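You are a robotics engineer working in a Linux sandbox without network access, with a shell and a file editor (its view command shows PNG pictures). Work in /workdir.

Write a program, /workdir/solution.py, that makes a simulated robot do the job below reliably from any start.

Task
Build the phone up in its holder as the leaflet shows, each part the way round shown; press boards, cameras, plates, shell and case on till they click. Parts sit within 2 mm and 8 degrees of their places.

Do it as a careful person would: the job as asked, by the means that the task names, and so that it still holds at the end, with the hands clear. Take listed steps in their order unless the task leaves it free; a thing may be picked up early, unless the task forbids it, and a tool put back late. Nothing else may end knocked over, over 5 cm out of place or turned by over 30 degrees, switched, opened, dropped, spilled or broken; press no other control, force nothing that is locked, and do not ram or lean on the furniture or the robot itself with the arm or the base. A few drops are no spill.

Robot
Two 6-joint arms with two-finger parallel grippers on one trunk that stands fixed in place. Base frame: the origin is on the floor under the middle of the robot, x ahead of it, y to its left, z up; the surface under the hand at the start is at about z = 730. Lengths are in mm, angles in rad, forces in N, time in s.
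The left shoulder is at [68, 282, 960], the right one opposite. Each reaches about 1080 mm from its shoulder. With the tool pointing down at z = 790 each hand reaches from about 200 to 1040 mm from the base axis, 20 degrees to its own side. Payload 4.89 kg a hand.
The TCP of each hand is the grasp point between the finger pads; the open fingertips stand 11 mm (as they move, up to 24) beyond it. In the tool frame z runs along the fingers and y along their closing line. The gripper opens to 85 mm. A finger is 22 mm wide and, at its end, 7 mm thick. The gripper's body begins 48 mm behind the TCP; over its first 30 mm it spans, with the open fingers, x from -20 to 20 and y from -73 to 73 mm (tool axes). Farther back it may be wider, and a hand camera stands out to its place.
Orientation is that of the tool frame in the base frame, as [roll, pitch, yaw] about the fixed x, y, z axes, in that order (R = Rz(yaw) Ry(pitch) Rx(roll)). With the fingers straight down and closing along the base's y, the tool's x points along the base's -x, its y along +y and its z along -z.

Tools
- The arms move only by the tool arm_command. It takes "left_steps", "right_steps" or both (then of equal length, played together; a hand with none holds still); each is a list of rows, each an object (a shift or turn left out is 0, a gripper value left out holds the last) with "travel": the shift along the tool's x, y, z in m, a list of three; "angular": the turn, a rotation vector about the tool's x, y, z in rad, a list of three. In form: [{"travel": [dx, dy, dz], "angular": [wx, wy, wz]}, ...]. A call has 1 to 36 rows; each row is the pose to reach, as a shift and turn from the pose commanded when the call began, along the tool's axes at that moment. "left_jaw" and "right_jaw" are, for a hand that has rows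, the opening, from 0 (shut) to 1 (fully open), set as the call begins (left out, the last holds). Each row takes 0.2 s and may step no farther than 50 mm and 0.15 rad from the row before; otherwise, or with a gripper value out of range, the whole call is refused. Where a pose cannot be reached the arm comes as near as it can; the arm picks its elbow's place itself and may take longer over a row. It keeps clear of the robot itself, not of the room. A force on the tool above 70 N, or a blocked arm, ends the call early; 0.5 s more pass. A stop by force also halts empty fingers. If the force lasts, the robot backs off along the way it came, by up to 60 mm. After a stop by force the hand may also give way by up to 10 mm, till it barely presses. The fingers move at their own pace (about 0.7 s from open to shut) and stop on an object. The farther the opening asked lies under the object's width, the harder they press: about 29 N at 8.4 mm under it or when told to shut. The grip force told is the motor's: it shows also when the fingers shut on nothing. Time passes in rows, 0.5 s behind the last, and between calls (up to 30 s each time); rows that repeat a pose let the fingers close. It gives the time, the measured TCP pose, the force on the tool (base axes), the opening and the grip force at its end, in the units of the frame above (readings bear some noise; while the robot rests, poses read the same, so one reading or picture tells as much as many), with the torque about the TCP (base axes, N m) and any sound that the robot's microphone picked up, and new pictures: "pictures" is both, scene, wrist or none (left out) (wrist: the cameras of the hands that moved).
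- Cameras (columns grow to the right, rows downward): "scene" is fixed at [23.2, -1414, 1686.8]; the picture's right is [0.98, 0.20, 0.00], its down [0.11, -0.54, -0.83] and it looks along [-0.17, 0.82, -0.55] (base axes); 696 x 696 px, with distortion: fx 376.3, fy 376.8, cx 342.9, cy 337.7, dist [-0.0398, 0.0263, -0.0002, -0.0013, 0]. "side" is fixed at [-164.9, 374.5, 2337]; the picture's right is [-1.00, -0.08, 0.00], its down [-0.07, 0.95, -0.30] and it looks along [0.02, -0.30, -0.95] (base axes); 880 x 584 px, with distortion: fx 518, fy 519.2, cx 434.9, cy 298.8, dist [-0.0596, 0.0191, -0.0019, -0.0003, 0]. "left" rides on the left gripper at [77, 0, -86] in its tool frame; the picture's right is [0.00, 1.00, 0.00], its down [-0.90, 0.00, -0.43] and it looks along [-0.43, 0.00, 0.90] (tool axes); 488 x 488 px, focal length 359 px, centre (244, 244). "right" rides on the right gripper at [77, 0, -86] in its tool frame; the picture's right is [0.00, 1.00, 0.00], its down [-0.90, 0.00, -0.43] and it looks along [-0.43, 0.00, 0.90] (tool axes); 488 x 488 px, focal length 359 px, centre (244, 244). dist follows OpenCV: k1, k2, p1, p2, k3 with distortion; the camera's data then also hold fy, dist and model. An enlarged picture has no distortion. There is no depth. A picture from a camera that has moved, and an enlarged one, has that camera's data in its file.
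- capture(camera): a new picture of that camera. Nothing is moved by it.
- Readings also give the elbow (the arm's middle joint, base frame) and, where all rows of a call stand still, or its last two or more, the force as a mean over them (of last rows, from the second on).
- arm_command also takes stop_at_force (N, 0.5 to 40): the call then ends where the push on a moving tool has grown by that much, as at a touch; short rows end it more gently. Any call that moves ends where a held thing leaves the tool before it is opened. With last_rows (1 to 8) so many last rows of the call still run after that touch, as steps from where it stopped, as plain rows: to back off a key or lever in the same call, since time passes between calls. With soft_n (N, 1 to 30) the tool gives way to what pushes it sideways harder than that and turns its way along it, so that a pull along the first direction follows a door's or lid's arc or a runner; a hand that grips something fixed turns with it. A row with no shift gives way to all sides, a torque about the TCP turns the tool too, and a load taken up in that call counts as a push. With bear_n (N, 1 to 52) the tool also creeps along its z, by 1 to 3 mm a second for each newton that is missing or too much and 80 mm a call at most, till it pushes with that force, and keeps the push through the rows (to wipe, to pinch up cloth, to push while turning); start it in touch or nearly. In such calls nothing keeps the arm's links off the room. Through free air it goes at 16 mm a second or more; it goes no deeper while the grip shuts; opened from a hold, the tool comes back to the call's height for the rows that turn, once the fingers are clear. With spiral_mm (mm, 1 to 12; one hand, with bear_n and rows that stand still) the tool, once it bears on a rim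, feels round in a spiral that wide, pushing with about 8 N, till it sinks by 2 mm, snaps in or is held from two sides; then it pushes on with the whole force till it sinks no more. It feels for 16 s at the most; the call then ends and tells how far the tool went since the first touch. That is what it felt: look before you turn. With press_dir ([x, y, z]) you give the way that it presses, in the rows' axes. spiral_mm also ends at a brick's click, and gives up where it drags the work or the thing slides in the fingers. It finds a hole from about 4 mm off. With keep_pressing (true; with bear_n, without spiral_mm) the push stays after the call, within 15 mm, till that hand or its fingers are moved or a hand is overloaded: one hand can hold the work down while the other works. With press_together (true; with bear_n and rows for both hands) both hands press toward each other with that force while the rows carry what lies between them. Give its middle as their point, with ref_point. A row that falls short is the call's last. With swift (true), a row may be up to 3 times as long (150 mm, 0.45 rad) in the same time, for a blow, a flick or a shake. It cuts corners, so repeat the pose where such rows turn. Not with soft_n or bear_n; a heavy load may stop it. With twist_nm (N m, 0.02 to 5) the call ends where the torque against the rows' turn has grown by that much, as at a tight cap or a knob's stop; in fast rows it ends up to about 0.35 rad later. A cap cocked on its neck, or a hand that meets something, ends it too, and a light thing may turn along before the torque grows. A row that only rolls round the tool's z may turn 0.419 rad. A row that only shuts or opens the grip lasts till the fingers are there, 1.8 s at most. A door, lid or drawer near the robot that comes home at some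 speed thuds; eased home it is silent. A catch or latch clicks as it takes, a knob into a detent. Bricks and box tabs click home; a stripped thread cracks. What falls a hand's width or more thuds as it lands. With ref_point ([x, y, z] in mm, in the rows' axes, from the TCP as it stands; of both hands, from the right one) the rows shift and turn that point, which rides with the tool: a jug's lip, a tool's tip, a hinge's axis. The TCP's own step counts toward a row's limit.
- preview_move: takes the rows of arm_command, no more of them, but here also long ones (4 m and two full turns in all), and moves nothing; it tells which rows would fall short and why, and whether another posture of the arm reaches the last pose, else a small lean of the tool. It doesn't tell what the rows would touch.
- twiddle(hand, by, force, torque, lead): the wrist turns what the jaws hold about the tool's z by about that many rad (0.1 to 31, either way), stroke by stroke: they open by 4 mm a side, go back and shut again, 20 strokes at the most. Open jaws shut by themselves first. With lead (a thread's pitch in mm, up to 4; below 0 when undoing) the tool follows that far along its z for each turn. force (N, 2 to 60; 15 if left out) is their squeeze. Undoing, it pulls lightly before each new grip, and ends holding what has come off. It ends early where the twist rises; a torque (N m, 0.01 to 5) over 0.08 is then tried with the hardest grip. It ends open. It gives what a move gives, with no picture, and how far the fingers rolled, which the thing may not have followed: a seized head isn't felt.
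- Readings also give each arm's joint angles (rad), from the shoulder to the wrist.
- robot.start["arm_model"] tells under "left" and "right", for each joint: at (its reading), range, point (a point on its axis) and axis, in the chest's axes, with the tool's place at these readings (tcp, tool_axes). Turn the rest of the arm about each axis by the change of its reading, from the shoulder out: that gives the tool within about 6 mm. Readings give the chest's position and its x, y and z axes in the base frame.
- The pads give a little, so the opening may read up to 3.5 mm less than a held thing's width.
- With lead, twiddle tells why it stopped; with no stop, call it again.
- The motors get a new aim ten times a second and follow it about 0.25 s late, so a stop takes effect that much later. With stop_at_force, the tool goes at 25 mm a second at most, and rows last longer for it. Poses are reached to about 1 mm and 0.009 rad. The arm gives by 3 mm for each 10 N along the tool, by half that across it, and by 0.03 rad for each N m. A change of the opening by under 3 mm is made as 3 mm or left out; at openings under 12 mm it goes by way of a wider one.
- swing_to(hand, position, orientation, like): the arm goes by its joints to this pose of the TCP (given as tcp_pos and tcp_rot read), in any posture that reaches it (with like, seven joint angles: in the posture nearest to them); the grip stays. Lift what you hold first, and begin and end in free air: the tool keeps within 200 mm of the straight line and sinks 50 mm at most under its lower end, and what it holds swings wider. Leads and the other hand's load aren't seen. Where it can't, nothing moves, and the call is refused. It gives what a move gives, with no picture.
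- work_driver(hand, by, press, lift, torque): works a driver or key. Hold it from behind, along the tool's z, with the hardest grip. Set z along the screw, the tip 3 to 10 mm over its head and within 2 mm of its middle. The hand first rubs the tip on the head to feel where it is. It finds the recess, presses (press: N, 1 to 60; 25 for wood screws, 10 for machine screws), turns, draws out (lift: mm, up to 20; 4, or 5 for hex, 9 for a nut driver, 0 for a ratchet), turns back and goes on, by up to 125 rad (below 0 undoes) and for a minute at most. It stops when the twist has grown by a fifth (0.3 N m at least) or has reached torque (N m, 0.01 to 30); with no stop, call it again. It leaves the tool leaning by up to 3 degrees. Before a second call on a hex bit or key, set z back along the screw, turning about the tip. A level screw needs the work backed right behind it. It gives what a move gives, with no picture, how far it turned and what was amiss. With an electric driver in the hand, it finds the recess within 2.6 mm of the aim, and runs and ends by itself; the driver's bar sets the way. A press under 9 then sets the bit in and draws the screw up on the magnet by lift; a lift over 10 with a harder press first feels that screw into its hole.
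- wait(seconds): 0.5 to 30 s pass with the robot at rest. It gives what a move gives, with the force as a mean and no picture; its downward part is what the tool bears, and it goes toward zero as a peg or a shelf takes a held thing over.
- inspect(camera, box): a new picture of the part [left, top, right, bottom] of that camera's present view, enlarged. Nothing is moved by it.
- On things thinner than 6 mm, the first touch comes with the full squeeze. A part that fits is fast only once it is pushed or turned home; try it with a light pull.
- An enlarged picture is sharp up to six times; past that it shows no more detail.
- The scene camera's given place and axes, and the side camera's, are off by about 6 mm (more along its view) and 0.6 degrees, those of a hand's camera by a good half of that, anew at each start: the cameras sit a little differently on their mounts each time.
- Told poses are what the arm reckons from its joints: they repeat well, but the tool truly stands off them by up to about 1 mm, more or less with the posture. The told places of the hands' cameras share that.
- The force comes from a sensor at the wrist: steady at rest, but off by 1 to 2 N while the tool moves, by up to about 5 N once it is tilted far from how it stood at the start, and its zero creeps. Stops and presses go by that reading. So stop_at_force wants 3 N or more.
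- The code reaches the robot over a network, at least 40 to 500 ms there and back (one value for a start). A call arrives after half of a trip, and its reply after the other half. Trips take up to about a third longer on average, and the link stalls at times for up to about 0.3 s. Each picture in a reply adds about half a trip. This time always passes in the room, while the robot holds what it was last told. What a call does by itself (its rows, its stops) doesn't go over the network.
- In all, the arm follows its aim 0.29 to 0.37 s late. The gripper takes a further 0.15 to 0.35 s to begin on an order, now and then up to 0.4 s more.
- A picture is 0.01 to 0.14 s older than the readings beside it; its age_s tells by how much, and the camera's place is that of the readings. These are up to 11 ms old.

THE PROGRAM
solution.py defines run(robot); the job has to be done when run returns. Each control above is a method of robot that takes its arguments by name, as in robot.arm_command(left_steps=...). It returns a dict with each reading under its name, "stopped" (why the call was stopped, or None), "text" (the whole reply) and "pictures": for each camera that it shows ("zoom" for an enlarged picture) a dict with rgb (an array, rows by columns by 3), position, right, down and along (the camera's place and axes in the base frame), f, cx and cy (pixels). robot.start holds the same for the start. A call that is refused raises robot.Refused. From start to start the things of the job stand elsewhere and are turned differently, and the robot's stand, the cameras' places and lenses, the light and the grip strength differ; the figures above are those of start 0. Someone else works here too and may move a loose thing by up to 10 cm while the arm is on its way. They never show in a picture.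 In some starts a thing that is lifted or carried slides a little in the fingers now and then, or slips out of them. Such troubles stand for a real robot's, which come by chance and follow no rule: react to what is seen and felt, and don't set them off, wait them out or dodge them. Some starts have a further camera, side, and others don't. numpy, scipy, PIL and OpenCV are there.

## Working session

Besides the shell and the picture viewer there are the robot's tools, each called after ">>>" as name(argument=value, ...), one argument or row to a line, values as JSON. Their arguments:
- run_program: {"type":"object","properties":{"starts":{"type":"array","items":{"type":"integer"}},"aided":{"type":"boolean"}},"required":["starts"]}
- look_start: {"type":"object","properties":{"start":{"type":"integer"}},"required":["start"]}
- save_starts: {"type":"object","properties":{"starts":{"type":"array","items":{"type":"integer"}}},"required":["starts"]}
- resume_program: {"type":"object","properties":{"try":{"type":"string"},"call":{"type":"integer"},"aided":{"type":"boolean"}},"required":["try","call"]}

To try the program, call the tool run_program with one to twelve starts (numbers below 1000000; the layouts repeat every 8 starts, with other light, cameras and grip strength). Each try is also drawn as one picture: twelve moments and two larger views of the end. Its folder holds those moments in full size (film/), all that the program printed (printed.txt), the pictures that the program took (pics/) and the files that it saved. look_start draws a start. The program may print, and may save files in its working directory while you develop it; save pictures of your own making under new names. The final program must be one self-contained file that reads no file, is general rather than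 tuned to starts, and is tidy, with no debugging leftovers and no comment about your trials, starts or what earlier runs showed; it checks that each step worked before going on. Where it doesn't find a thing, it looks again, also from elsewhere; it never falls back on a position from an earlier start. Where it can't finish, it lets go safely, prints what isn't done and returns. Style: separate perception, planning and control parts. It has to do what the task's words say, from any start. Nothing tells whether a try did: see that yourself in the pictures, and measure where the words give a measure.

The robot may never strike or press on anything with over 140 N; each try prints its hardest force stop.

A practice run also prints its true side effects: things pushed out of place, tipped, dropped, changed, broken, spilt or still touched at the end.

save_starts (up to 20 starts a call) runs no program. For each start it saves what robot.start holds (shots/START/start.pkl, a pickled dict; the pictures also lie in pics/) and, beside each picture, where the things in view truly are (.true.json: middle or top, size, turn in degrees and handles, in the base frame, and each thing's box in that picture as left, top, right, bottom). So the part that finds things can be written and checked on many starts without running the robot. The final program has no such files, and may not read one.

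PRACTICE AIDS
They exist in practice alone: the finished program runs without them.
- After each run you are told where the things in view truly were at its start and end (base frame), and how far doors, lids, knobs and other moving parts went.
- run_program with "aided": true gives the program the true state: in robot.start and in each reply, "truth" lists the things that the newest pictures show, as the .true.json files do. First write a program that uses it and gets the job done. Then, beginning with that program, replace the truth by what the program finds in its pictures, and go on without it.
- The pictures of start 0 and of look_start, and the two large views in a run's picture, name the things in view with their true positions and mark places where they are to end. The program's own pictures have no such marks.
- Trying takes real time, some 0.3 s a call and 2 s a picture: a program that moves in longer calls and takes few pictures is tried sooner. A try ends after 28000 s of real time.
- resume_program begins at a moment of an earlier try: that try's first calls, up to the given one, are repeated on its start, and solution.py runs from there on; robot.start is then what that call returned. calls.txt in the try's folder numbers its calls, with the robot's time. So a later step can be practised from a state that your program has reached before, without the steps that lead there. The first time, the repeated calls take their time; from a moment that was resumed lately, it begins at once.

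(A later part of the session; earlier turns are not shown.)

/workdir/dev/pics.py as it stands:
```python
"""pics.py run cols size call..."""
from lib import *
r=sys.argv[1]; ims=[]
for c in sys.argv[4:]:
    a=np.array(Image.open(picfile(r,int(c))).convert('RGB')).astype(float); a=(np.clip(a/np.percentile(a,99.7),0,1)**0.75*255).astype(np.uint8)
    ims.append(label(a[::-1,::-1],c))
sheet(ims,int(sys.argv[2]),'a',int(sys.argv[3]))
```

>>> run_program(
  starts=[0,1,2,3,4,5,6,7],
  aided=true,
)

```text
start 0: the program ran to its end; ended at 916 s after 629 calls; force stops 0; side effects: none; picture: runs/024_start0/film.png
truly, at the start (base frame, mm): vibration motor middle [440.0, 140.0, 743.0], turned -90.0 degrees; earpiece middle [583.0, 247.0, 736.0], turned -97.0 degrees; loudspeaker middle [481.0, 217.0, 736.0], turned -92.0 degrees; lithium battery middle [630.0, -165.0, 743.0], turned -90.0 degrees; sim carrier middle [630.0, -250.0, 741.0], turned -90.0 degrees; main board middle [530.0, 195.0, 741.0], turned -90.0 degrees; board shield middle [602.0, 197.0, 739.0], turned -95.0 degrees; large camera middle [440.0, 195.0, 744.0], turned -90.0 degrees; small camera middle [530.0, 140.0, 743.0], turned -90.0 degrees; charging board middle [606.0, 156.0, 739.0], turned -92.0 degrees; antenna plate middle [530.0, 255.0, 741.0], turned -90.0 degrees; rear shell middle [440.0, -200.0, 743.0], turned -90.0 degrees; bumper case middle [536.0, -212.0, 745.0], turned -96.0 degrees; precision driver middle [626.0, 351.0, 795.0], turned -90.0 degrees; precision driver middle [626.0, 387.0, 795.0], turned -90.0 degrees; precision driver middle [662.0, 351.0, 795.0], turned -90.0 degrees
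truly, at the end (base frame, mm): vibration motor middle [440.0, 140.0, 743.0], turned -90.0 degrees; earpiece middle [583.0, 247.0, 736.0], turned -97.0 degrees; loudspeaker middle [481.0, 217.0, 736.0], turned -92.0 degrees; lithium battery middle [630.0, -165.0, 743.0], turned -90.0 degrees; sim carrier middle [623.0, -227.0, 734.0], turned -78.0 degrees; main board middle [530.0, 195.0, 741.0], turned -90.0 degrees; board shield middle [487.0, 137.0, 734.0], turned -78.0 degrees; large camera middle [440.0, 195.0, 744.0], turned -90.0 degrees; small camera middle [530.0, 140.0, 743.0], turned -90.0 degrees; charging board middle [606.0, 156.0, 739.0], turned -92.0 degrees; antenna plate middle [530.0, 258.0, 741.0], turned -89.0 degrees; rear shell middle [440.0, -200.0, 743.0], turned -90.0 degrees; bumper case middle [536.0, -212.0, 745.0], turned -96.0 degrees; precision driver middle [626.0, 351.0, 795.0], turned -90.0 degrees; precision driver middle [626.0, 387.0, 795.0], turned -90.0 degrees; spare bit middle [548.0, 342.0, 748.0], turned -90.0 degrees
......................................................................................................................................................................................................................................................................................................................................................................................................................................................................................................................................................................................................................................................................................................................................................................................................................................................................................................................................................................................................................................................................................................................................................................................................................................................................................................................................................................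.............................................................................................................................................................................................................................................................................................................................................................................................................................................................................................................................................................................................................................................................................................................................................................................................................................................................................................................................................................................................................................................................................................................................................................................................................................

start 1: the program ran to its end; ended at 913 s after 642 calls; force stops 0; side effects: none; picture: runs/024_start1/film.png
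truly, at the start (base frame, mm): earpiece middle [579.0, 247.0, 736.0], turned -91.0 degrees; loudspeaker middle [476.0, 223.0, 736.0], turned -93.0 degrees; lithium battery middle [633.0, -168.0, 743.0], turned -86.0 degrees; sim carrier middle [618.0, -241.0, 738.0], turned -76.0 degrees; main board middle [530.0, 210.0, 740.0], turned -89.0 degrees; board shield middle [594.0, 203.0, 738.0], turned -105.0 degrees; small camera middle [530.0, 140.0, 743.0], turned -90.0 degrees; charging board middle [621.0, 156.0, 739.0], turned -90.0 degrees; antenna plate middle [530.0, 255.0, 741.0], turned -90.0 degrees; rear shell middle [440.0, -200.0, 743.0], turned -90.0 degrees; bumper case middle [535.0, -200.0, 745.0], turned -90.0 degrees; precision driver middle [626.0, 351.0, 795.0], turned -90.0 degrees; precision driver middle [626.0, 387.0, 795.0], turned -90.0 degrees; precision driver middle [662.0, 351.0, 795.0], turned -90.0 degrees; precision driver middle [662.0, 387.0, 795.0], turned -90.0 degrees; precision driver middle [626.0, 423.0, 795.0], turned -90.0 degrees
truly, at the end (base frame, mm): earpiece middle [579.0, 247.0, 736.0], turned -91.0 degrees; loudspeaker middle [476.0, 223.0, 736.0], turned -93.0 degrees; lithium battery middle [633.0, -168.0, 743.0], turned -86.0 degrees; sim carrier middle [602.0, -224.0, 734.0], turned -77.0 degrees; main board middle [530.0, 210.0, 740.0], turned -89.0 degrees; board shield middle [594.0, 203.0, 738.0], turned -105.0 degrees; small camera middle [530.0, 140.0, 743.0], turned -90.0 degrees; charging board middle [573.0, 149.0, 735.0], turned -81.0 degrees; antenna plate middle [530.0, 255.0, 741.0], turned -90.0 degrees; rear shell middle [440.0, -200.0, 743.0], turned -90.0 degrees; bumper case middle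 [535.0, -200.0, 745.0], turned -90.0 degrees; precision driver middle [626.0, 351.0, 795.0], turned -90.0 degrees; precision driver middle [626.0, 387.0, 795.0], turned -90.0 degrees; precision driver middle [662.0, 351.0, 795.0], turned -90.0 degrees; precision driver middle [626.0, 423.0, 795.0], turned -90.0 degrees; bit ring middle [435.0, 405.0, 741.0], turned -90.0 degrees
.................................................................................................................................................................................................................................................................................................................................................................................................................................................................................................................................................................................................................................................................................................................................................................................................................................................................................................................................................................................................................................................................................................................................................................................................................................................................................................................................................................................................................................................................................................................................................................................................................................................................................................................................................................................................................................................................................................................................................................................................................................................................................................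..................................................................................................................................................................................................................................................................................................................................................................................................................................................................................................

start 2: the program ran to its end; ended at 874 s after 615 calls; force stops 0; side effects: none; picture: runs/024_start2/film.png
truly, at the start (base frame, mm): earpiece middle [585.0, 151.0, 736.0], turned -110.0 degrees; loudspeaker middle [480.0, 189.0, 736.0], turned -81.0 degrees; lithium battery middle [630.0, -165.0, 743.0], turned -90.0 degrees; sim carrier middle [634.0, -238.0, 737.0], turned -104.0 degrees; main board middle [549.0, 197.0, 740.0], turned -84.0 degrees; board shield middle [620.0, 195.0, 741.0], turned -90.0 degrees; large camera middle [440.0, 195.0, 744.0], turned -90.0 degrees; small camera middle [530.0, 140.0, 743.0], turned -90.0 degrees; charging board middle [620.0, 140.0, 742.0], turned -90.0 degrees; antenna plate middle [549.0, 255.0, 741.0], turned -90.0 degrees; rear shell middle [440.0, -200.0, 743.0], turned -90.0 degrees; bumper case middle [535.0, -200.0, 745.0], turned -90.0 degrees; precision driver middle [626.0, 351.0, 795.0], turned -90.0 degrees; precision driver middle [662.0, 351.0, 795.0], turned -90.0 degrees; precision driver middle [626.0, 387.0, 795.0], turned -90.0 degrees; precision driver middle [662.0, 387.0, 795.0], turned -90.0 degrees
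truly, at the end (base frame, mm): earpiece middle [585.0, 151.0, 736.0], turned -110.0 degrees; loudspeaker middle [480.0, 189.0, 736.0], turned -81.0 degrees; lithium battery middle [630.0, -165.0, 743.0], turned -90.0 degrees; sim carrier middle [624.0, -220.0, 734.0], turned -79.0 degrees; main board middle [549.0, 197.0, 740.0], turned -84.0 degrees; board shield middle [620.0, 195.0, 741.0], turned -90.0 degrees; large camera middle [440.0, 195.0, 744.0], turned -90.0 degrees; small camera middle [530.0, 140.0, 743.0], turned -90.0 degrees; charging board middle [620.0, 140.0, 742.0], turned -90.0 degrees; antenna plate middle [487.0, 135.0, 734.0], turned -77.0 degrees; rear shell middle [440.0, -200.0, 743.0], turned -90.0 degrees; bumper case middle [535.0, -200.0, 745.0], turned -90.0 degrees; precision driver middle [626.0, 351.0, 795.0], turned -90.0 degrees; precision driver middle [626.0, 387.0, 795.0], turned -90.0 degrees; spare bit middle [548.0, 342.0, 748.0], turned -90.0 degrees; spare bit middle [548.0, 367.0, 748.0], turned -90.0 degrees
...........................................................................................................................................................................................................................................................................................................................................................................................................................................................................................................................................................................................................................................................................................................................................................................................................................................................................................................................................................................................................................................................................................................................................................................................................................................................................................................................................................................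........................................................................................................................................................................................................................................................................................................................................................................................................................................................................................................................................................................................................................................................................................................................................................................................................................................................................................................................................................................................................................................................................................................................................................................................................................

start 3: the program ran to its end; ended at 875 s after 592 calls; force stops 1, the hardest at 70 N; side effects: none; picture: runs/024_start3/film.png
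truly, at the start (base frame, mm): earpiece middle [620.0, 255.0, 743.0], turned -90.0 degrees; loudspeaker middle [434.0, 238.0, 736.0], turned -90.0 degrees; lithium battery middle [630.0, -165.0, 743.0], turned -90.0 degrees; sim carrier middle [632.0, -238.0, 737.0], turned -99.0 degrees; main board middle [530.0, 195.0, 741.0], turned -90.0 degrees; board shield middle [619.0, 206.0, 740.0], turned -86.0 degrees; large camera middle [440.0, 195.0, 744.0], turned -90.0 degrees; small camera middle [530.0, 140.0, 743.0], turned -90.0 degrees; charging board middle [579.0, 166.0, 735.0], turned -93.0 degrees; antenna plate middle [565.0, 255.0, 738.0], turned -90.0 degrees; rear shell middle [440.0, -200.0, 743.0], turned -90.0 degrees; bumper case middle [535.0, -200.0, 745.0], turned -90.0 degrees; precision driver middle [626.0, 351.0, 795.0], turned -90.0 degrees; precision driver middle [662.0, 351.0, 795.0], turned -90.0 degrees; precision driver middle [626.0, 387.0, 795.0], turned -90.0 degrees; precision driver middle [662.0, 387.0, 795.0], turned -90.0 degrees
truly, at the end (base frame, mm): earpiece middle [620.0, 255.0, 743.0], turned -90.0 degrees; loudspeaker middle [434.0, 238.0, 736.0], turned -90.0 degrees; lithium battery middle [630.0, -164.0, 743.0], turned -90.0 degrees; sim carrier middle [623.0, -227.0, 734.0], turned 101.0 degrees; main board middle [530.0, 195.0, 741.0], turned -90.0 degrees; board shield middle [619.0, 206.0, 740.0], turned -86.0 degrees; large camera middle [440.0, 195.0, 744.0], turned -90.0 degrees; small camera middle [530.0, 140.0, 743.0], turned -90.0 degrees; charging board middle [579.0, 166.0, 735.0], turned -93.0 degrees; antenna plate middle [482.0, 141.0, 734.0], turned -80.0 degrees; rear shell middle [440.0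, -200.0, 743.0], turned -90.0 degrees; bumper case middle [535.0, -200.0, 745.0], turned -90.0 degrees; precision driver middle [626.0, 351.0, 795.0], turned -90.0 degrees; precision driver middle [626.0, 387.0, 795.0], turned -90.0 degrees; spare bit middle [548.0, 367.0, 748.0], turned -90.0 degrees; precision driver middle [662.0, 351.0, 795.0], turned -90.0 degrees
...........................................................................................................................................................................................................................................................................................................................................................................................................................................................................................................................................................................................................................................................................................................................................................................................................................................................................................................................................................................................................................................................................................................................................................................................................................................................................................................................................................................................................................................................................................................................................................................................................................................................................................................................................................................................................................................................................................................................................................................................................................................................................................................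........................................................................................................................................................................................................................................................................................................................................................................................................................................................................................

start 4: the program ran to its end; ended at 941 s after 532 calls; force stops 0; side effects: none; picture: runs/024_start4/film.png
truly, at the start (base frame, mm): vibration motor middle [440.0, 140.0, 743.0], turned -90.0 degrees; earpiece middle [595.0, 258.0, 736.0], turned -86.0 degrees; loudspeaker middle [461.0, 239.0, 736.0], turned -93.0 degrees; lithium battery middle [630.0, -165.0, 743.0], turned -90.0 degrees; sim carrier middle [620.0, -252.0, 740.0], turned -85.0 degrees; main board middle [530.0, 195.0, 741.0], turned -90.0 degrees; board shield middle [616.0, 216.0, 738.0], turned -79.0 degrees; large camera middle [440.0, 195.0, 744.0], turned -90.0 degrees; small camera middle [617.0, 140.0, 743.0], turned -95.0 degrees; charging board middle [582.0, 159.0, 735.0], turned -64.0 degrees; antenna plate middle [531.0, 239.0, 738.0], turned -100.0 degrees; rear shell middle [440.0, -200.0, 743.0], turned -90.0 degrees; bumper case middle [535.0, -200.0, 745.0], turned -90.0 degrees; phone chassis middle [580.0, 0.0, 755.0], turned -90.0 degrees; precision driver middle [626.0, 351.0, 795.0], turned -90.0 degrees; precision driver middle [626.0, 387.0, 795.0], turned -90.0 degrees
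truly, at the end (base frame, mm): vibration motor middle [437.0, 139.0, 743.0], turned -90.0 degrees; earpiece middle [595.0, 258.0, 736.0], turned -86.0 degrees; loudspeaker middle [461.0, 239.0, 736.0], turned -93.0 degrees; lithium battery middle [630.0, -165.0, 743.0], turned -90.0 degrees; sim carrier middle [624.0, -222.0, 734.0], turned -82.0 degrees; main board middle [530.0, 195.0, 741.0], turned -90.0 degrees; board shield middle [616.0, 216.0, 738.0], turned -79.0 degrees; large camera middle [440.0, 195.0, 744.0], turned -90.0 degrees; small camera middle [617.0, 140.0, 743.0], turned -95.0 degrees; charging board middle [582.0, 159.0, 735.0], turned -64.0 degrees; antenna plate middle [487.0, 133.0, 734.0], turned -80.0 degrees; rear shell middle [440.0, -200.0, 743.0], turned -90.0 degrees; bumper case middle [535.0, -200.0, 745.0], turned -90.0 degrees; precision driver middle [626.0, 351.0, 795.0], turned -90.0 degrees; precision driver middle [626.0, 387.0, 795.0], turned -90.0 degrees; precision driver middle [662.0, 351.0, 795.0], turned -90.0 degrees
...............................................................................................................................................................................................................................................................................................................................................................................................................................................................................................................................................................................................................................................................................................................................................................................................................................................................................................................................................................................................................................................................................................................................................................................................................................................................................................................................................................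....................................................................................................................................................................................................................................................................................................................................................................................................................................................................................................................................................................................................................................................................................................................................................................................................................................................................................................................................................................................................................................................................................................................................................................................................................................

start 5: the program ran to its end; ended at 931 s after 627 calls; force stops 0; side effects: none; picture: runs/024_start5/film.png
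truly, at the start (base frame, mm): earpiece middle [607.0, 250.0, 738.0], turned -61.0 degrees; loudspeaker middle [475.0, 192.0, 736.0], turned -97.0 degrees; lithium battery middle [630.0, -165.0, 743.0], turned -90.0 degrees; sim carrier middle [630.0, -250.0, 741.0], turned -90.0 degrees; main board middle [530.0, 177.0, 739.0], turned -91.0 degrees; board shield middle [620.0, 179.0, 738.0], turned -94.0 degrees; small camera middle [530.0, 140.0, 743.0], turned -90.0 degrees; charging board middle [620.0, 140.0, 742.0], turned -90.0 degrees; antenna plate middle [530.0, 255.0, 741.0], turned -90.0 degrees; rear shell middle [440.0, -200.0, 743.0], turned -90.0 degrees; bumper case middle [535.0, -200.0, 745.0], turned -90.0 degrees; precision driver middle [662.0, 351.0, 795.0], turned -90.0 degrees; precision driver middle [626.0, 351.0, 795.0], turned -90.0 degrees; precision driver middle [662.0, 387.0, 795.0], turned -90.0 degrees; precision driver middle [626.0, 387.0, 795.0], turned -90.0 degrees; precision driver middle [662.0, 423.0, 795.0], turned -90.0 degrees
truly, at the end (base frame, mm): earpiece middle [607.0, 250.0, 738.0], turned -61.0 degrees; loudspeaker middle [475.0, 189.0, 736.0], turned -94.0 degrees; lithium battery middle [630.0, -165.0, 743.0], turned -90.0 degrees; sim carrier middle [624.0, -223.0, 734.0], turned -80.0 degrees; main board middle [530.0, 177.0, 739.0], turned -91.0 degrees; board shield middle [620.0, 179.0, 738.0], turned -94.0 degrees; small camera middle [530.0, 140.0, 743.0], turned -90.0 degrees; charging board middle [620.0, 140.0, 742.0], turned -90.0 degrees; antenna plate middle [477.0, 219.0, 734.0], turned -76.0 degrees; rear shell middle [440.0, -200.0, 743.0], turned -90.0 degrees; bumper case middle [535.0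, -200.0, 745.0], turned -90.0 degrees; precision driver middle [626.0, 351.0, 795.0], turned -90.0 degrees; precision driver middle [626.0, 387.0, 795.0], turned -90.0 degrees; spare bit middle [548.0, 342.0, 748.0], turned -90.0 degrees; spare bit middle [548.0, 367.0, 748.0], turned -90.0 degrees; precision driver middle [662.0, 351.0, 795.0], turned -90.0 degrees
..............................................................................................................................................................................................................................................................................................................................................................................................................................................................................................................................................................................................................................................................................................................................................................................................................................................................................................................................................................................................................................................................................................................................................................................................................................................................................................................................................................................................................................................................................................................................................................................................................................................................................................................................................................................................................................................................................................................................................................................................................................................................................................................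.....................................................................................................................................................................................................................................................................................................................................................................................................................................................................................

start 6: the program ran to its end; ended at 910 s after 627 calls; force stops 0; side effects: none; picture: runs/024_start6/film.png
truly, at the start (base frame, mm): earpiece middle [622.0, 241.0, 736.0], turned 91.0 degrees; loudspeaker middle [445.0, 239.0, 736.0], turned -91.0 degrees; lithium battery middle [630.0, -165.0, 743.0], turned -90.0 degrees; sim carrier middle [632.0, -249.0, 741.0], turned -95.0 degrees; main board middle [539.0, 194.0, 741.0], turned -91.0 degrees; board shield middle [612.0, 195.0, 741.0], turned -91.0 degrees; small camera middle [530.0, 140.0, 743.0], turned -90.0 degrees; charging board middle [620.0, 140.0, 742.0], turned -90.0 degrees; antenna plate middle [530.0, 255.0, 741.0], turned -90.0 degrees; rear shell middle [440.0, -200.0, 743.0], turned -90.0 degrees; bumper case middle [528.0, -204.0, 745.0], turned -86.0 degrees; precision driver middle [626.0, 351.0, 795.0], turned -90.0 degrees; precision driver middle [662.0, 351.0, 795.0], turned -90.0 degrees; precision driver middle [626.0, 387.0, 795.0], turned -90.0 degrees; precision driver middle [662.0, 387.0, 795.0], turned -90.0 degrees; precision driver middle [626.0, 423.0, 795.0], turned -90.0 degrees
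truly, at the end (base frame, mm): earpiece middle [622.0, 241.0, 736.0], turned 91.0 degrees; loudspeaker middle [445.0, 239.0, 736.0], turned -91.0 degrees; lithium battery middle [630.0, -165.0, 743.0], turned -90.0 degrees; sim carrier middle [625.0, -225.0, 734.0], turned -76.0 degrees; main board middle [539.0, 194.0, 741.0], turned -91.0 degrees; board shield middle [612.0, 195.0, 741.0], turned -91.0 degrees; small camera middle [530.0, 140.0, 743.0], turned -90.0 degrees; charging board middle [620.0, 140.0, 742.0], turned -90.0 degrees; antenna plate middle [487.0, 151.0, 734.0], turned -76.0 degrees; rear shell middle [440.0, -200.0, 743.0], turned -90.0 degrees; bumper case middle [528.0, -204.0, 745.0], turned -86.0 degrees; precision driver middle [626.0, 351.0, 795.0], turned -90.0 degrees; precision driver middle [626.0, 387.0, 795.0], turned -90.0 degrees; spare bit middle [548.0, 343.0, 748.0], turned -90.0 degrees; spare bit middle [548.0, 368.0, 748.0], turned -90.0 degrees; precision driver middle [662.0, 351.0, 795.0], turned -90.0 degrees
.........................................................................................................................................................................................................................................................................................................................................................................................................................................................................................................................................................................................................................................................................................................................................................................................................................................................................................................................................................................................................................................................................................................................................................................................................................................................................................................................................................................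..........................................................................................................................................................................................................................................................................................................................................................................................................................................................................................................................................................................................................................................................................................................................................................................................................................................................................................................................................................................................................................................................................................................................................................................................................................

start 7: the program ran to its end; ended at 1004 s after 627 calls; force stops 1, the hardest at 70 N; side effects: none; picture: runs/024_start7/film.png
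truly, at the start (base frame, mm): earpiece middle [631.0, 241.0, 736.0], turned -119.0 degrees; loudspeaker middle [477.0, 224.0, 736.0], turned -88.0 degrees; lithium battery middle [630.0, -165.0, 743.0], turned -90.0 degrees; sim carrier middle [636.0, -251.0, 741.0], turned -93.0 degrees; main board middle [529.0, 195.0, 741.0], turned -88.0 degrees; board shield middle [618.0, 197.0, 741.0], turned -87.0 degrees; small camera middle [530.0, 140.0, 743.0], turned -90.0 degrees; charging board middle [578.0, 149.0, 735.0], turned -80.0 degrees; antenna plate middle [530.0, 255.0, 741.0], turned -90.0 degrees; rear shell middle [440.0, -200.0, 743.0], turned -90.0 degrees; bumper case middle [541.0, -203.0, 745.0], turned -93.0 degrees; precision driver middle [626.0, 351.0, 795.0], turned -90.0 degrees; precision driver middle [626.0, 387.0, 795.0], turned -90.0 degrees; precision driver middle [662.0, 351.0, 795.0], turned -90.0 degrees; precision driver middle [662.0, 387.0, 795.0], turned -90.0 degrees; precision driver middle [626.0, 423.0, 795.0], turned -90.0 degrees
truly, at the end (base frame, mm): earpiece middle [631.0, 241.0, 736.0], turned -119.0 degrees; loudspeaker middle [477.0, 224.0, 736.0], turned -88.0 degrees; lithium battery middle [630.0, -165.0, 743.0], turned -90.0 degrees; sim carrier middle [624.0, -224.0, 734.0], turned -77.0 degrees; main board middle [529.0, 195.0, 741.0], turned -88.0 degrees; board shield middle [487.0, 128.0, 734.0], turned -84.0 degrees; small camera middle [530.0, 140.0, 743.0], turned -90.0 degrees; charging board middle [578.0, 149.0, 735.0], turned -80.0 degrees; antenna plate middle [530.0, 255.0, 741.0], turned -91.0 degrees; rear shell middle [440.0, -200.0, 743.0], turned -90.0 degrees; bumper case middle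 [541.0, -203.0, 745.0], turned -93.0 degrees; precision driver middle [626.0, 351.0, 795.0], turned -90.0 degrees; precision driver middle [626.0, 387.0, 795.0], turned -90.0 degrees; spare bit middle [548.0, 367.0, 748.0], turned -90.0 degrees; precision driver middle [662.0, 351.0, 795.0], turned -90.0 degrees; precision driver middle [626.0, 423.0, 795.0], turned -90.0 degrees
................................................................................................................................................................................................................................................................................................................................................................................................................................................................................................................................................................................................................................................................................................................................................................................................................................................................................................................................................................................................................................................................................................................................................................................................................................................................................................................................................................................................................................................................................................................................................................................................................................................................................................................................................................................................................................................................................................................................................................................................................................................................................................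...................................................................................................................................................................................................................................................................................................................................................................................................................................................................................................
```

```bash
cd /workdir/runs && cat > ../dev/tab.py <<'EOF'
import sys,glob,re,collections
t=collections.defaultdict(list)
for f in sorted(glob.glob(f'/workdir/runs/{sys.argv[1]}_start*/printed.txt')):
    for l in open(f):
        if l.startswith('R '):
            k,v=l[2:].split(' | '); w=v.split()
            ok=w[w.index('ok')+1]; roll=float(w[w.index('roll')+1]); k=k.split()
            t[(k[0].replace('boar','plat').replace('ante','plat') if k[1]=='flat1' else k[0],)+tuple(k[1:])].append(('+%.0f'%roll if ok=='1' else '-'))
for k in sorted(t): print(' '.join(k).ljust(36),' '.join(t[k]))
EOF
python ../dev/tab.py 024; grep -h -B2 -A1 "70 N\|above 70\|overload" 024_start[37]/printed.txt | cut -c1-200 | head; grep -h "^R SIM" 024_start0/printed.txt | cut -c14-
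```

```text
SIM flat1 ax1 p0 pre0 un1.5          - - - - - - - -
SIM flat1 ax1 p0 pre0 un6.0          - - - - - - -
SIM flat1 ax1 p0 pre17 un1.5         - - - - - - - -
SIM flat1 ax1 p0 pre17 un6.0         - - - - - - - -
SIM flat1 ax1 p0 pre8 un1.5          - - - - - - -
SIM flat1 ax1 p0 pre8 un6.0          - - - - - - - -
SIM flat1 ax1 p20 pre0 un1.5         +1 +1 +0 +2 +2 +2 +1
SIM flat1 ax1 p20 pre0 un6.0         +1 +2 +0 +1 +1 +2 +1 +0
SIM flat1 ax1 p20 pre17 un1.5        +2 +1 +1 +1 +3 - +1 +0
SIM flat1 ax1 p20 pre17 un6.0        +2 +1 +1 +0 +1 +0 +1 +2
SIM flat1 ax1 p20 pre8 un1.5         +2 +0 +1 +1 +1 +2 +1 +0
SIM flat1 ax1 p20 pre8 un6.0         +2 +0 +1 +1 +1 +1 +1
ante flat0 ax1 p0 pre0 un1.5         +3 +1 +1 +1 +2 +1 +0 +1 +2 +2 +1 +2 +0 +1 +2 +2 +8 +2
ante flat0 ax1 p0 pre0 un6.0         +12 +2 +2 +0 +1 +2 +1 +1 +1 +10 +2 +2 +1 +11 +8 +5 +1
char flat1 ax1 p0 pre0 un1.5         +0
char flat1 ax1 p0 pre0 un6.0         +1
char flat1 ax1 p0 pre17 un1.5        +1
char flat1 ax1 p0 pre17 un6.0        +1
char flat1 ax1 p0 pre8 un1.5         +1
char flat1 ax1 p0 pre8 un6.0         +1
char flat1 ax1 p20 pre0 un1.5        +2
char flat1 ax1 p20 pre0 un6.0        +0
char flat1 ax1 p20 pre17 un1.5       +2
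char flat1 ax1 p20 pre17 un6.0       +1
char flat1 ax1 p20 pre8 un1.5        +2
char flat1 ax1 p20 pre8 un6.0        +1
plat flat1 ax1 p0 pre0 un1.5         - - - - - - -
plat flat1 ax1 p0 pre0 un6.0         - - - - - - -
plat flat1 ax1 p0 pre17 un1.5        - - - - - - -
plat flat1 ax1 p0 pre17 un6.0        - - - - - - -
plat flat1 ax1 p0 pre8 un1.5         - - - - - - -
plat flat1 ax1 p0 pre8 un6.0         - - - - - - -
plat flat1 ax1 p20 pre0 un1.5        +0 +1 +2 +2 +1 +0 -
plat flat1 ax1 p20 pre0 un6.0        +1 +2 +2 +1 - +0 +1
plat flat1 ax1 p20 pre17 un1.5       - +0 +2 +2 - +2 +1
plat flat1 ax1 p20 pre17 un6.0       +0 +0 +1 - +1 +2 +1
plat flat1 ax1 p20 pre8 un1.5        +1 +0 +1 +1 +0 +2 +1
plat flat1 ax1 p20 pre8 un6.0        +1 +5 +1 +1 +1 +0 +1
  drop 3.9 left 0.5 [0.4 0.2 0.7] [-0.37  0.28  4.46]
 #379 measure 0.91/0.91/0.83 [-97.8 148.5 -17.2] [ 0.  -0.   9.8]
  #386 stopped in row 1 (left hand): the force on the tool passed its limit at 70 N (the readings are from after the stop); the commanded pose is now the measured one
R ante flat1 ax1 p0 pre17 un6.0 | touch 0.1 F 17 open -8.9 -8.9 -8.9 G 5.2 dz 5.0 ok 0 roll 0.8 e 0.22 #389
--
  drop 4.8 left -0.7 [0.1 0.3 0. ] [-0.08  0.39  4.07]
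 #50 measure 0.82/0.82/0.90 [  43.1 -222.3  -17.8] [ 0.  -0.   9.3]
  #57 stopped in row 1 (right hand): the force on the tool passed its limit at 70 N (the readings are from after the stop); the commanded pose is now the measured one
R SIM  flat1 ax1 p0 pre17 un6.0 | touch -0.0 F 14 open -14.3 -6.3 -6.3 G 2.5 dz 0.0 ok 0 roll 3.3 e 0.46 #60
ax1 p0 pre0 un6.0 | touch 0.4 F 1 open -6.3 -6.3 -6.3 G 0.0 dz 0.0 ok 0 roll 0.9 e 0.33 #58
ax1 p20 pre8 un6.0 | touch 0.2 F 8 open 0.1 0.1 0.1 G 18.2 dz 6.0 ok 1 roll 2.2 e 0.59 #76
ax1 p20 pre8 un1.5 | touch 0.1 F 7 open 0.1 0.1 -0.2 G 29.2 dz 5.0 ok 1 roll 1.7 e 0.60 #95
ax1 p0 pre8 un1.5 | touch 1.3 F 7 open -1.0 -1.4 -6.7 G 0.9 dz 0.0 ok 0 roll 0.7 e 0.31 #114
ax1 p20 pre0 un1.5 | touch 0.1 F 0 open 0.1 0.1 0.1 G 17.5 dz 5.0 ok 1 roll 0.7 e 0.60 #131
ax1 p0 pre17 un1.5 | touch 1.2 F 14 open -1.0 -1.4 -6.7 G 1.3 dz 0.0 ok 0 roll 1.4 e 0.31 #150
ax1 p0 pre8 un6.0 | touch 1.4 F 7 open -13.5 -6.3 -6.3 G 1.7 dz 0.0 ok 0 roll 0.4 e 0.33 #168
ax1 p0 pre17 un6.0 | touch 1.4 F 14 open -5.9 -7.1 -7.1 G 2.5 dz 0.0 ok 0 roll 0.8 e 0.30 #186
ax1 p20 pre17 un6.0 | touch 0.1 F 16 open 0.1 0.1 0.1 G 18.0 dz 5.0 ok 1 roll 1.6 e 0.62 #204
ax1 p0 pre0 un1.5 | touch 1.3 F 1 open -1.4 -1.4 -6.7 G 0.0 dz 0.0 ok 0 roll 1.1 e 0.31 #221
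ax1 p20 pre17 un1.5 | touch 0.3 F 16 open 0.1 0.1 0.1 G 15.5 dz 5.0 ok 1 roll 2.3 e 0.61 #240
ax1 p20 pre0 un6.0 | touch -0.1 F -0 open 0.1 0.1 0.1 G 17.9 dz 5.0 ok 1 roll 0.7 e 0.64 #256
```

```bash
cd /workdir
cd dev && grep -n inspect ../runs/023_start33/calls.txt | sed -n '1,3p' && python pics.py 023_start33 2 560 2 554
```

```text
2:2 2.9 s inspect
4:4 5.6 s inspect
6:6 8.0 s inspect
```

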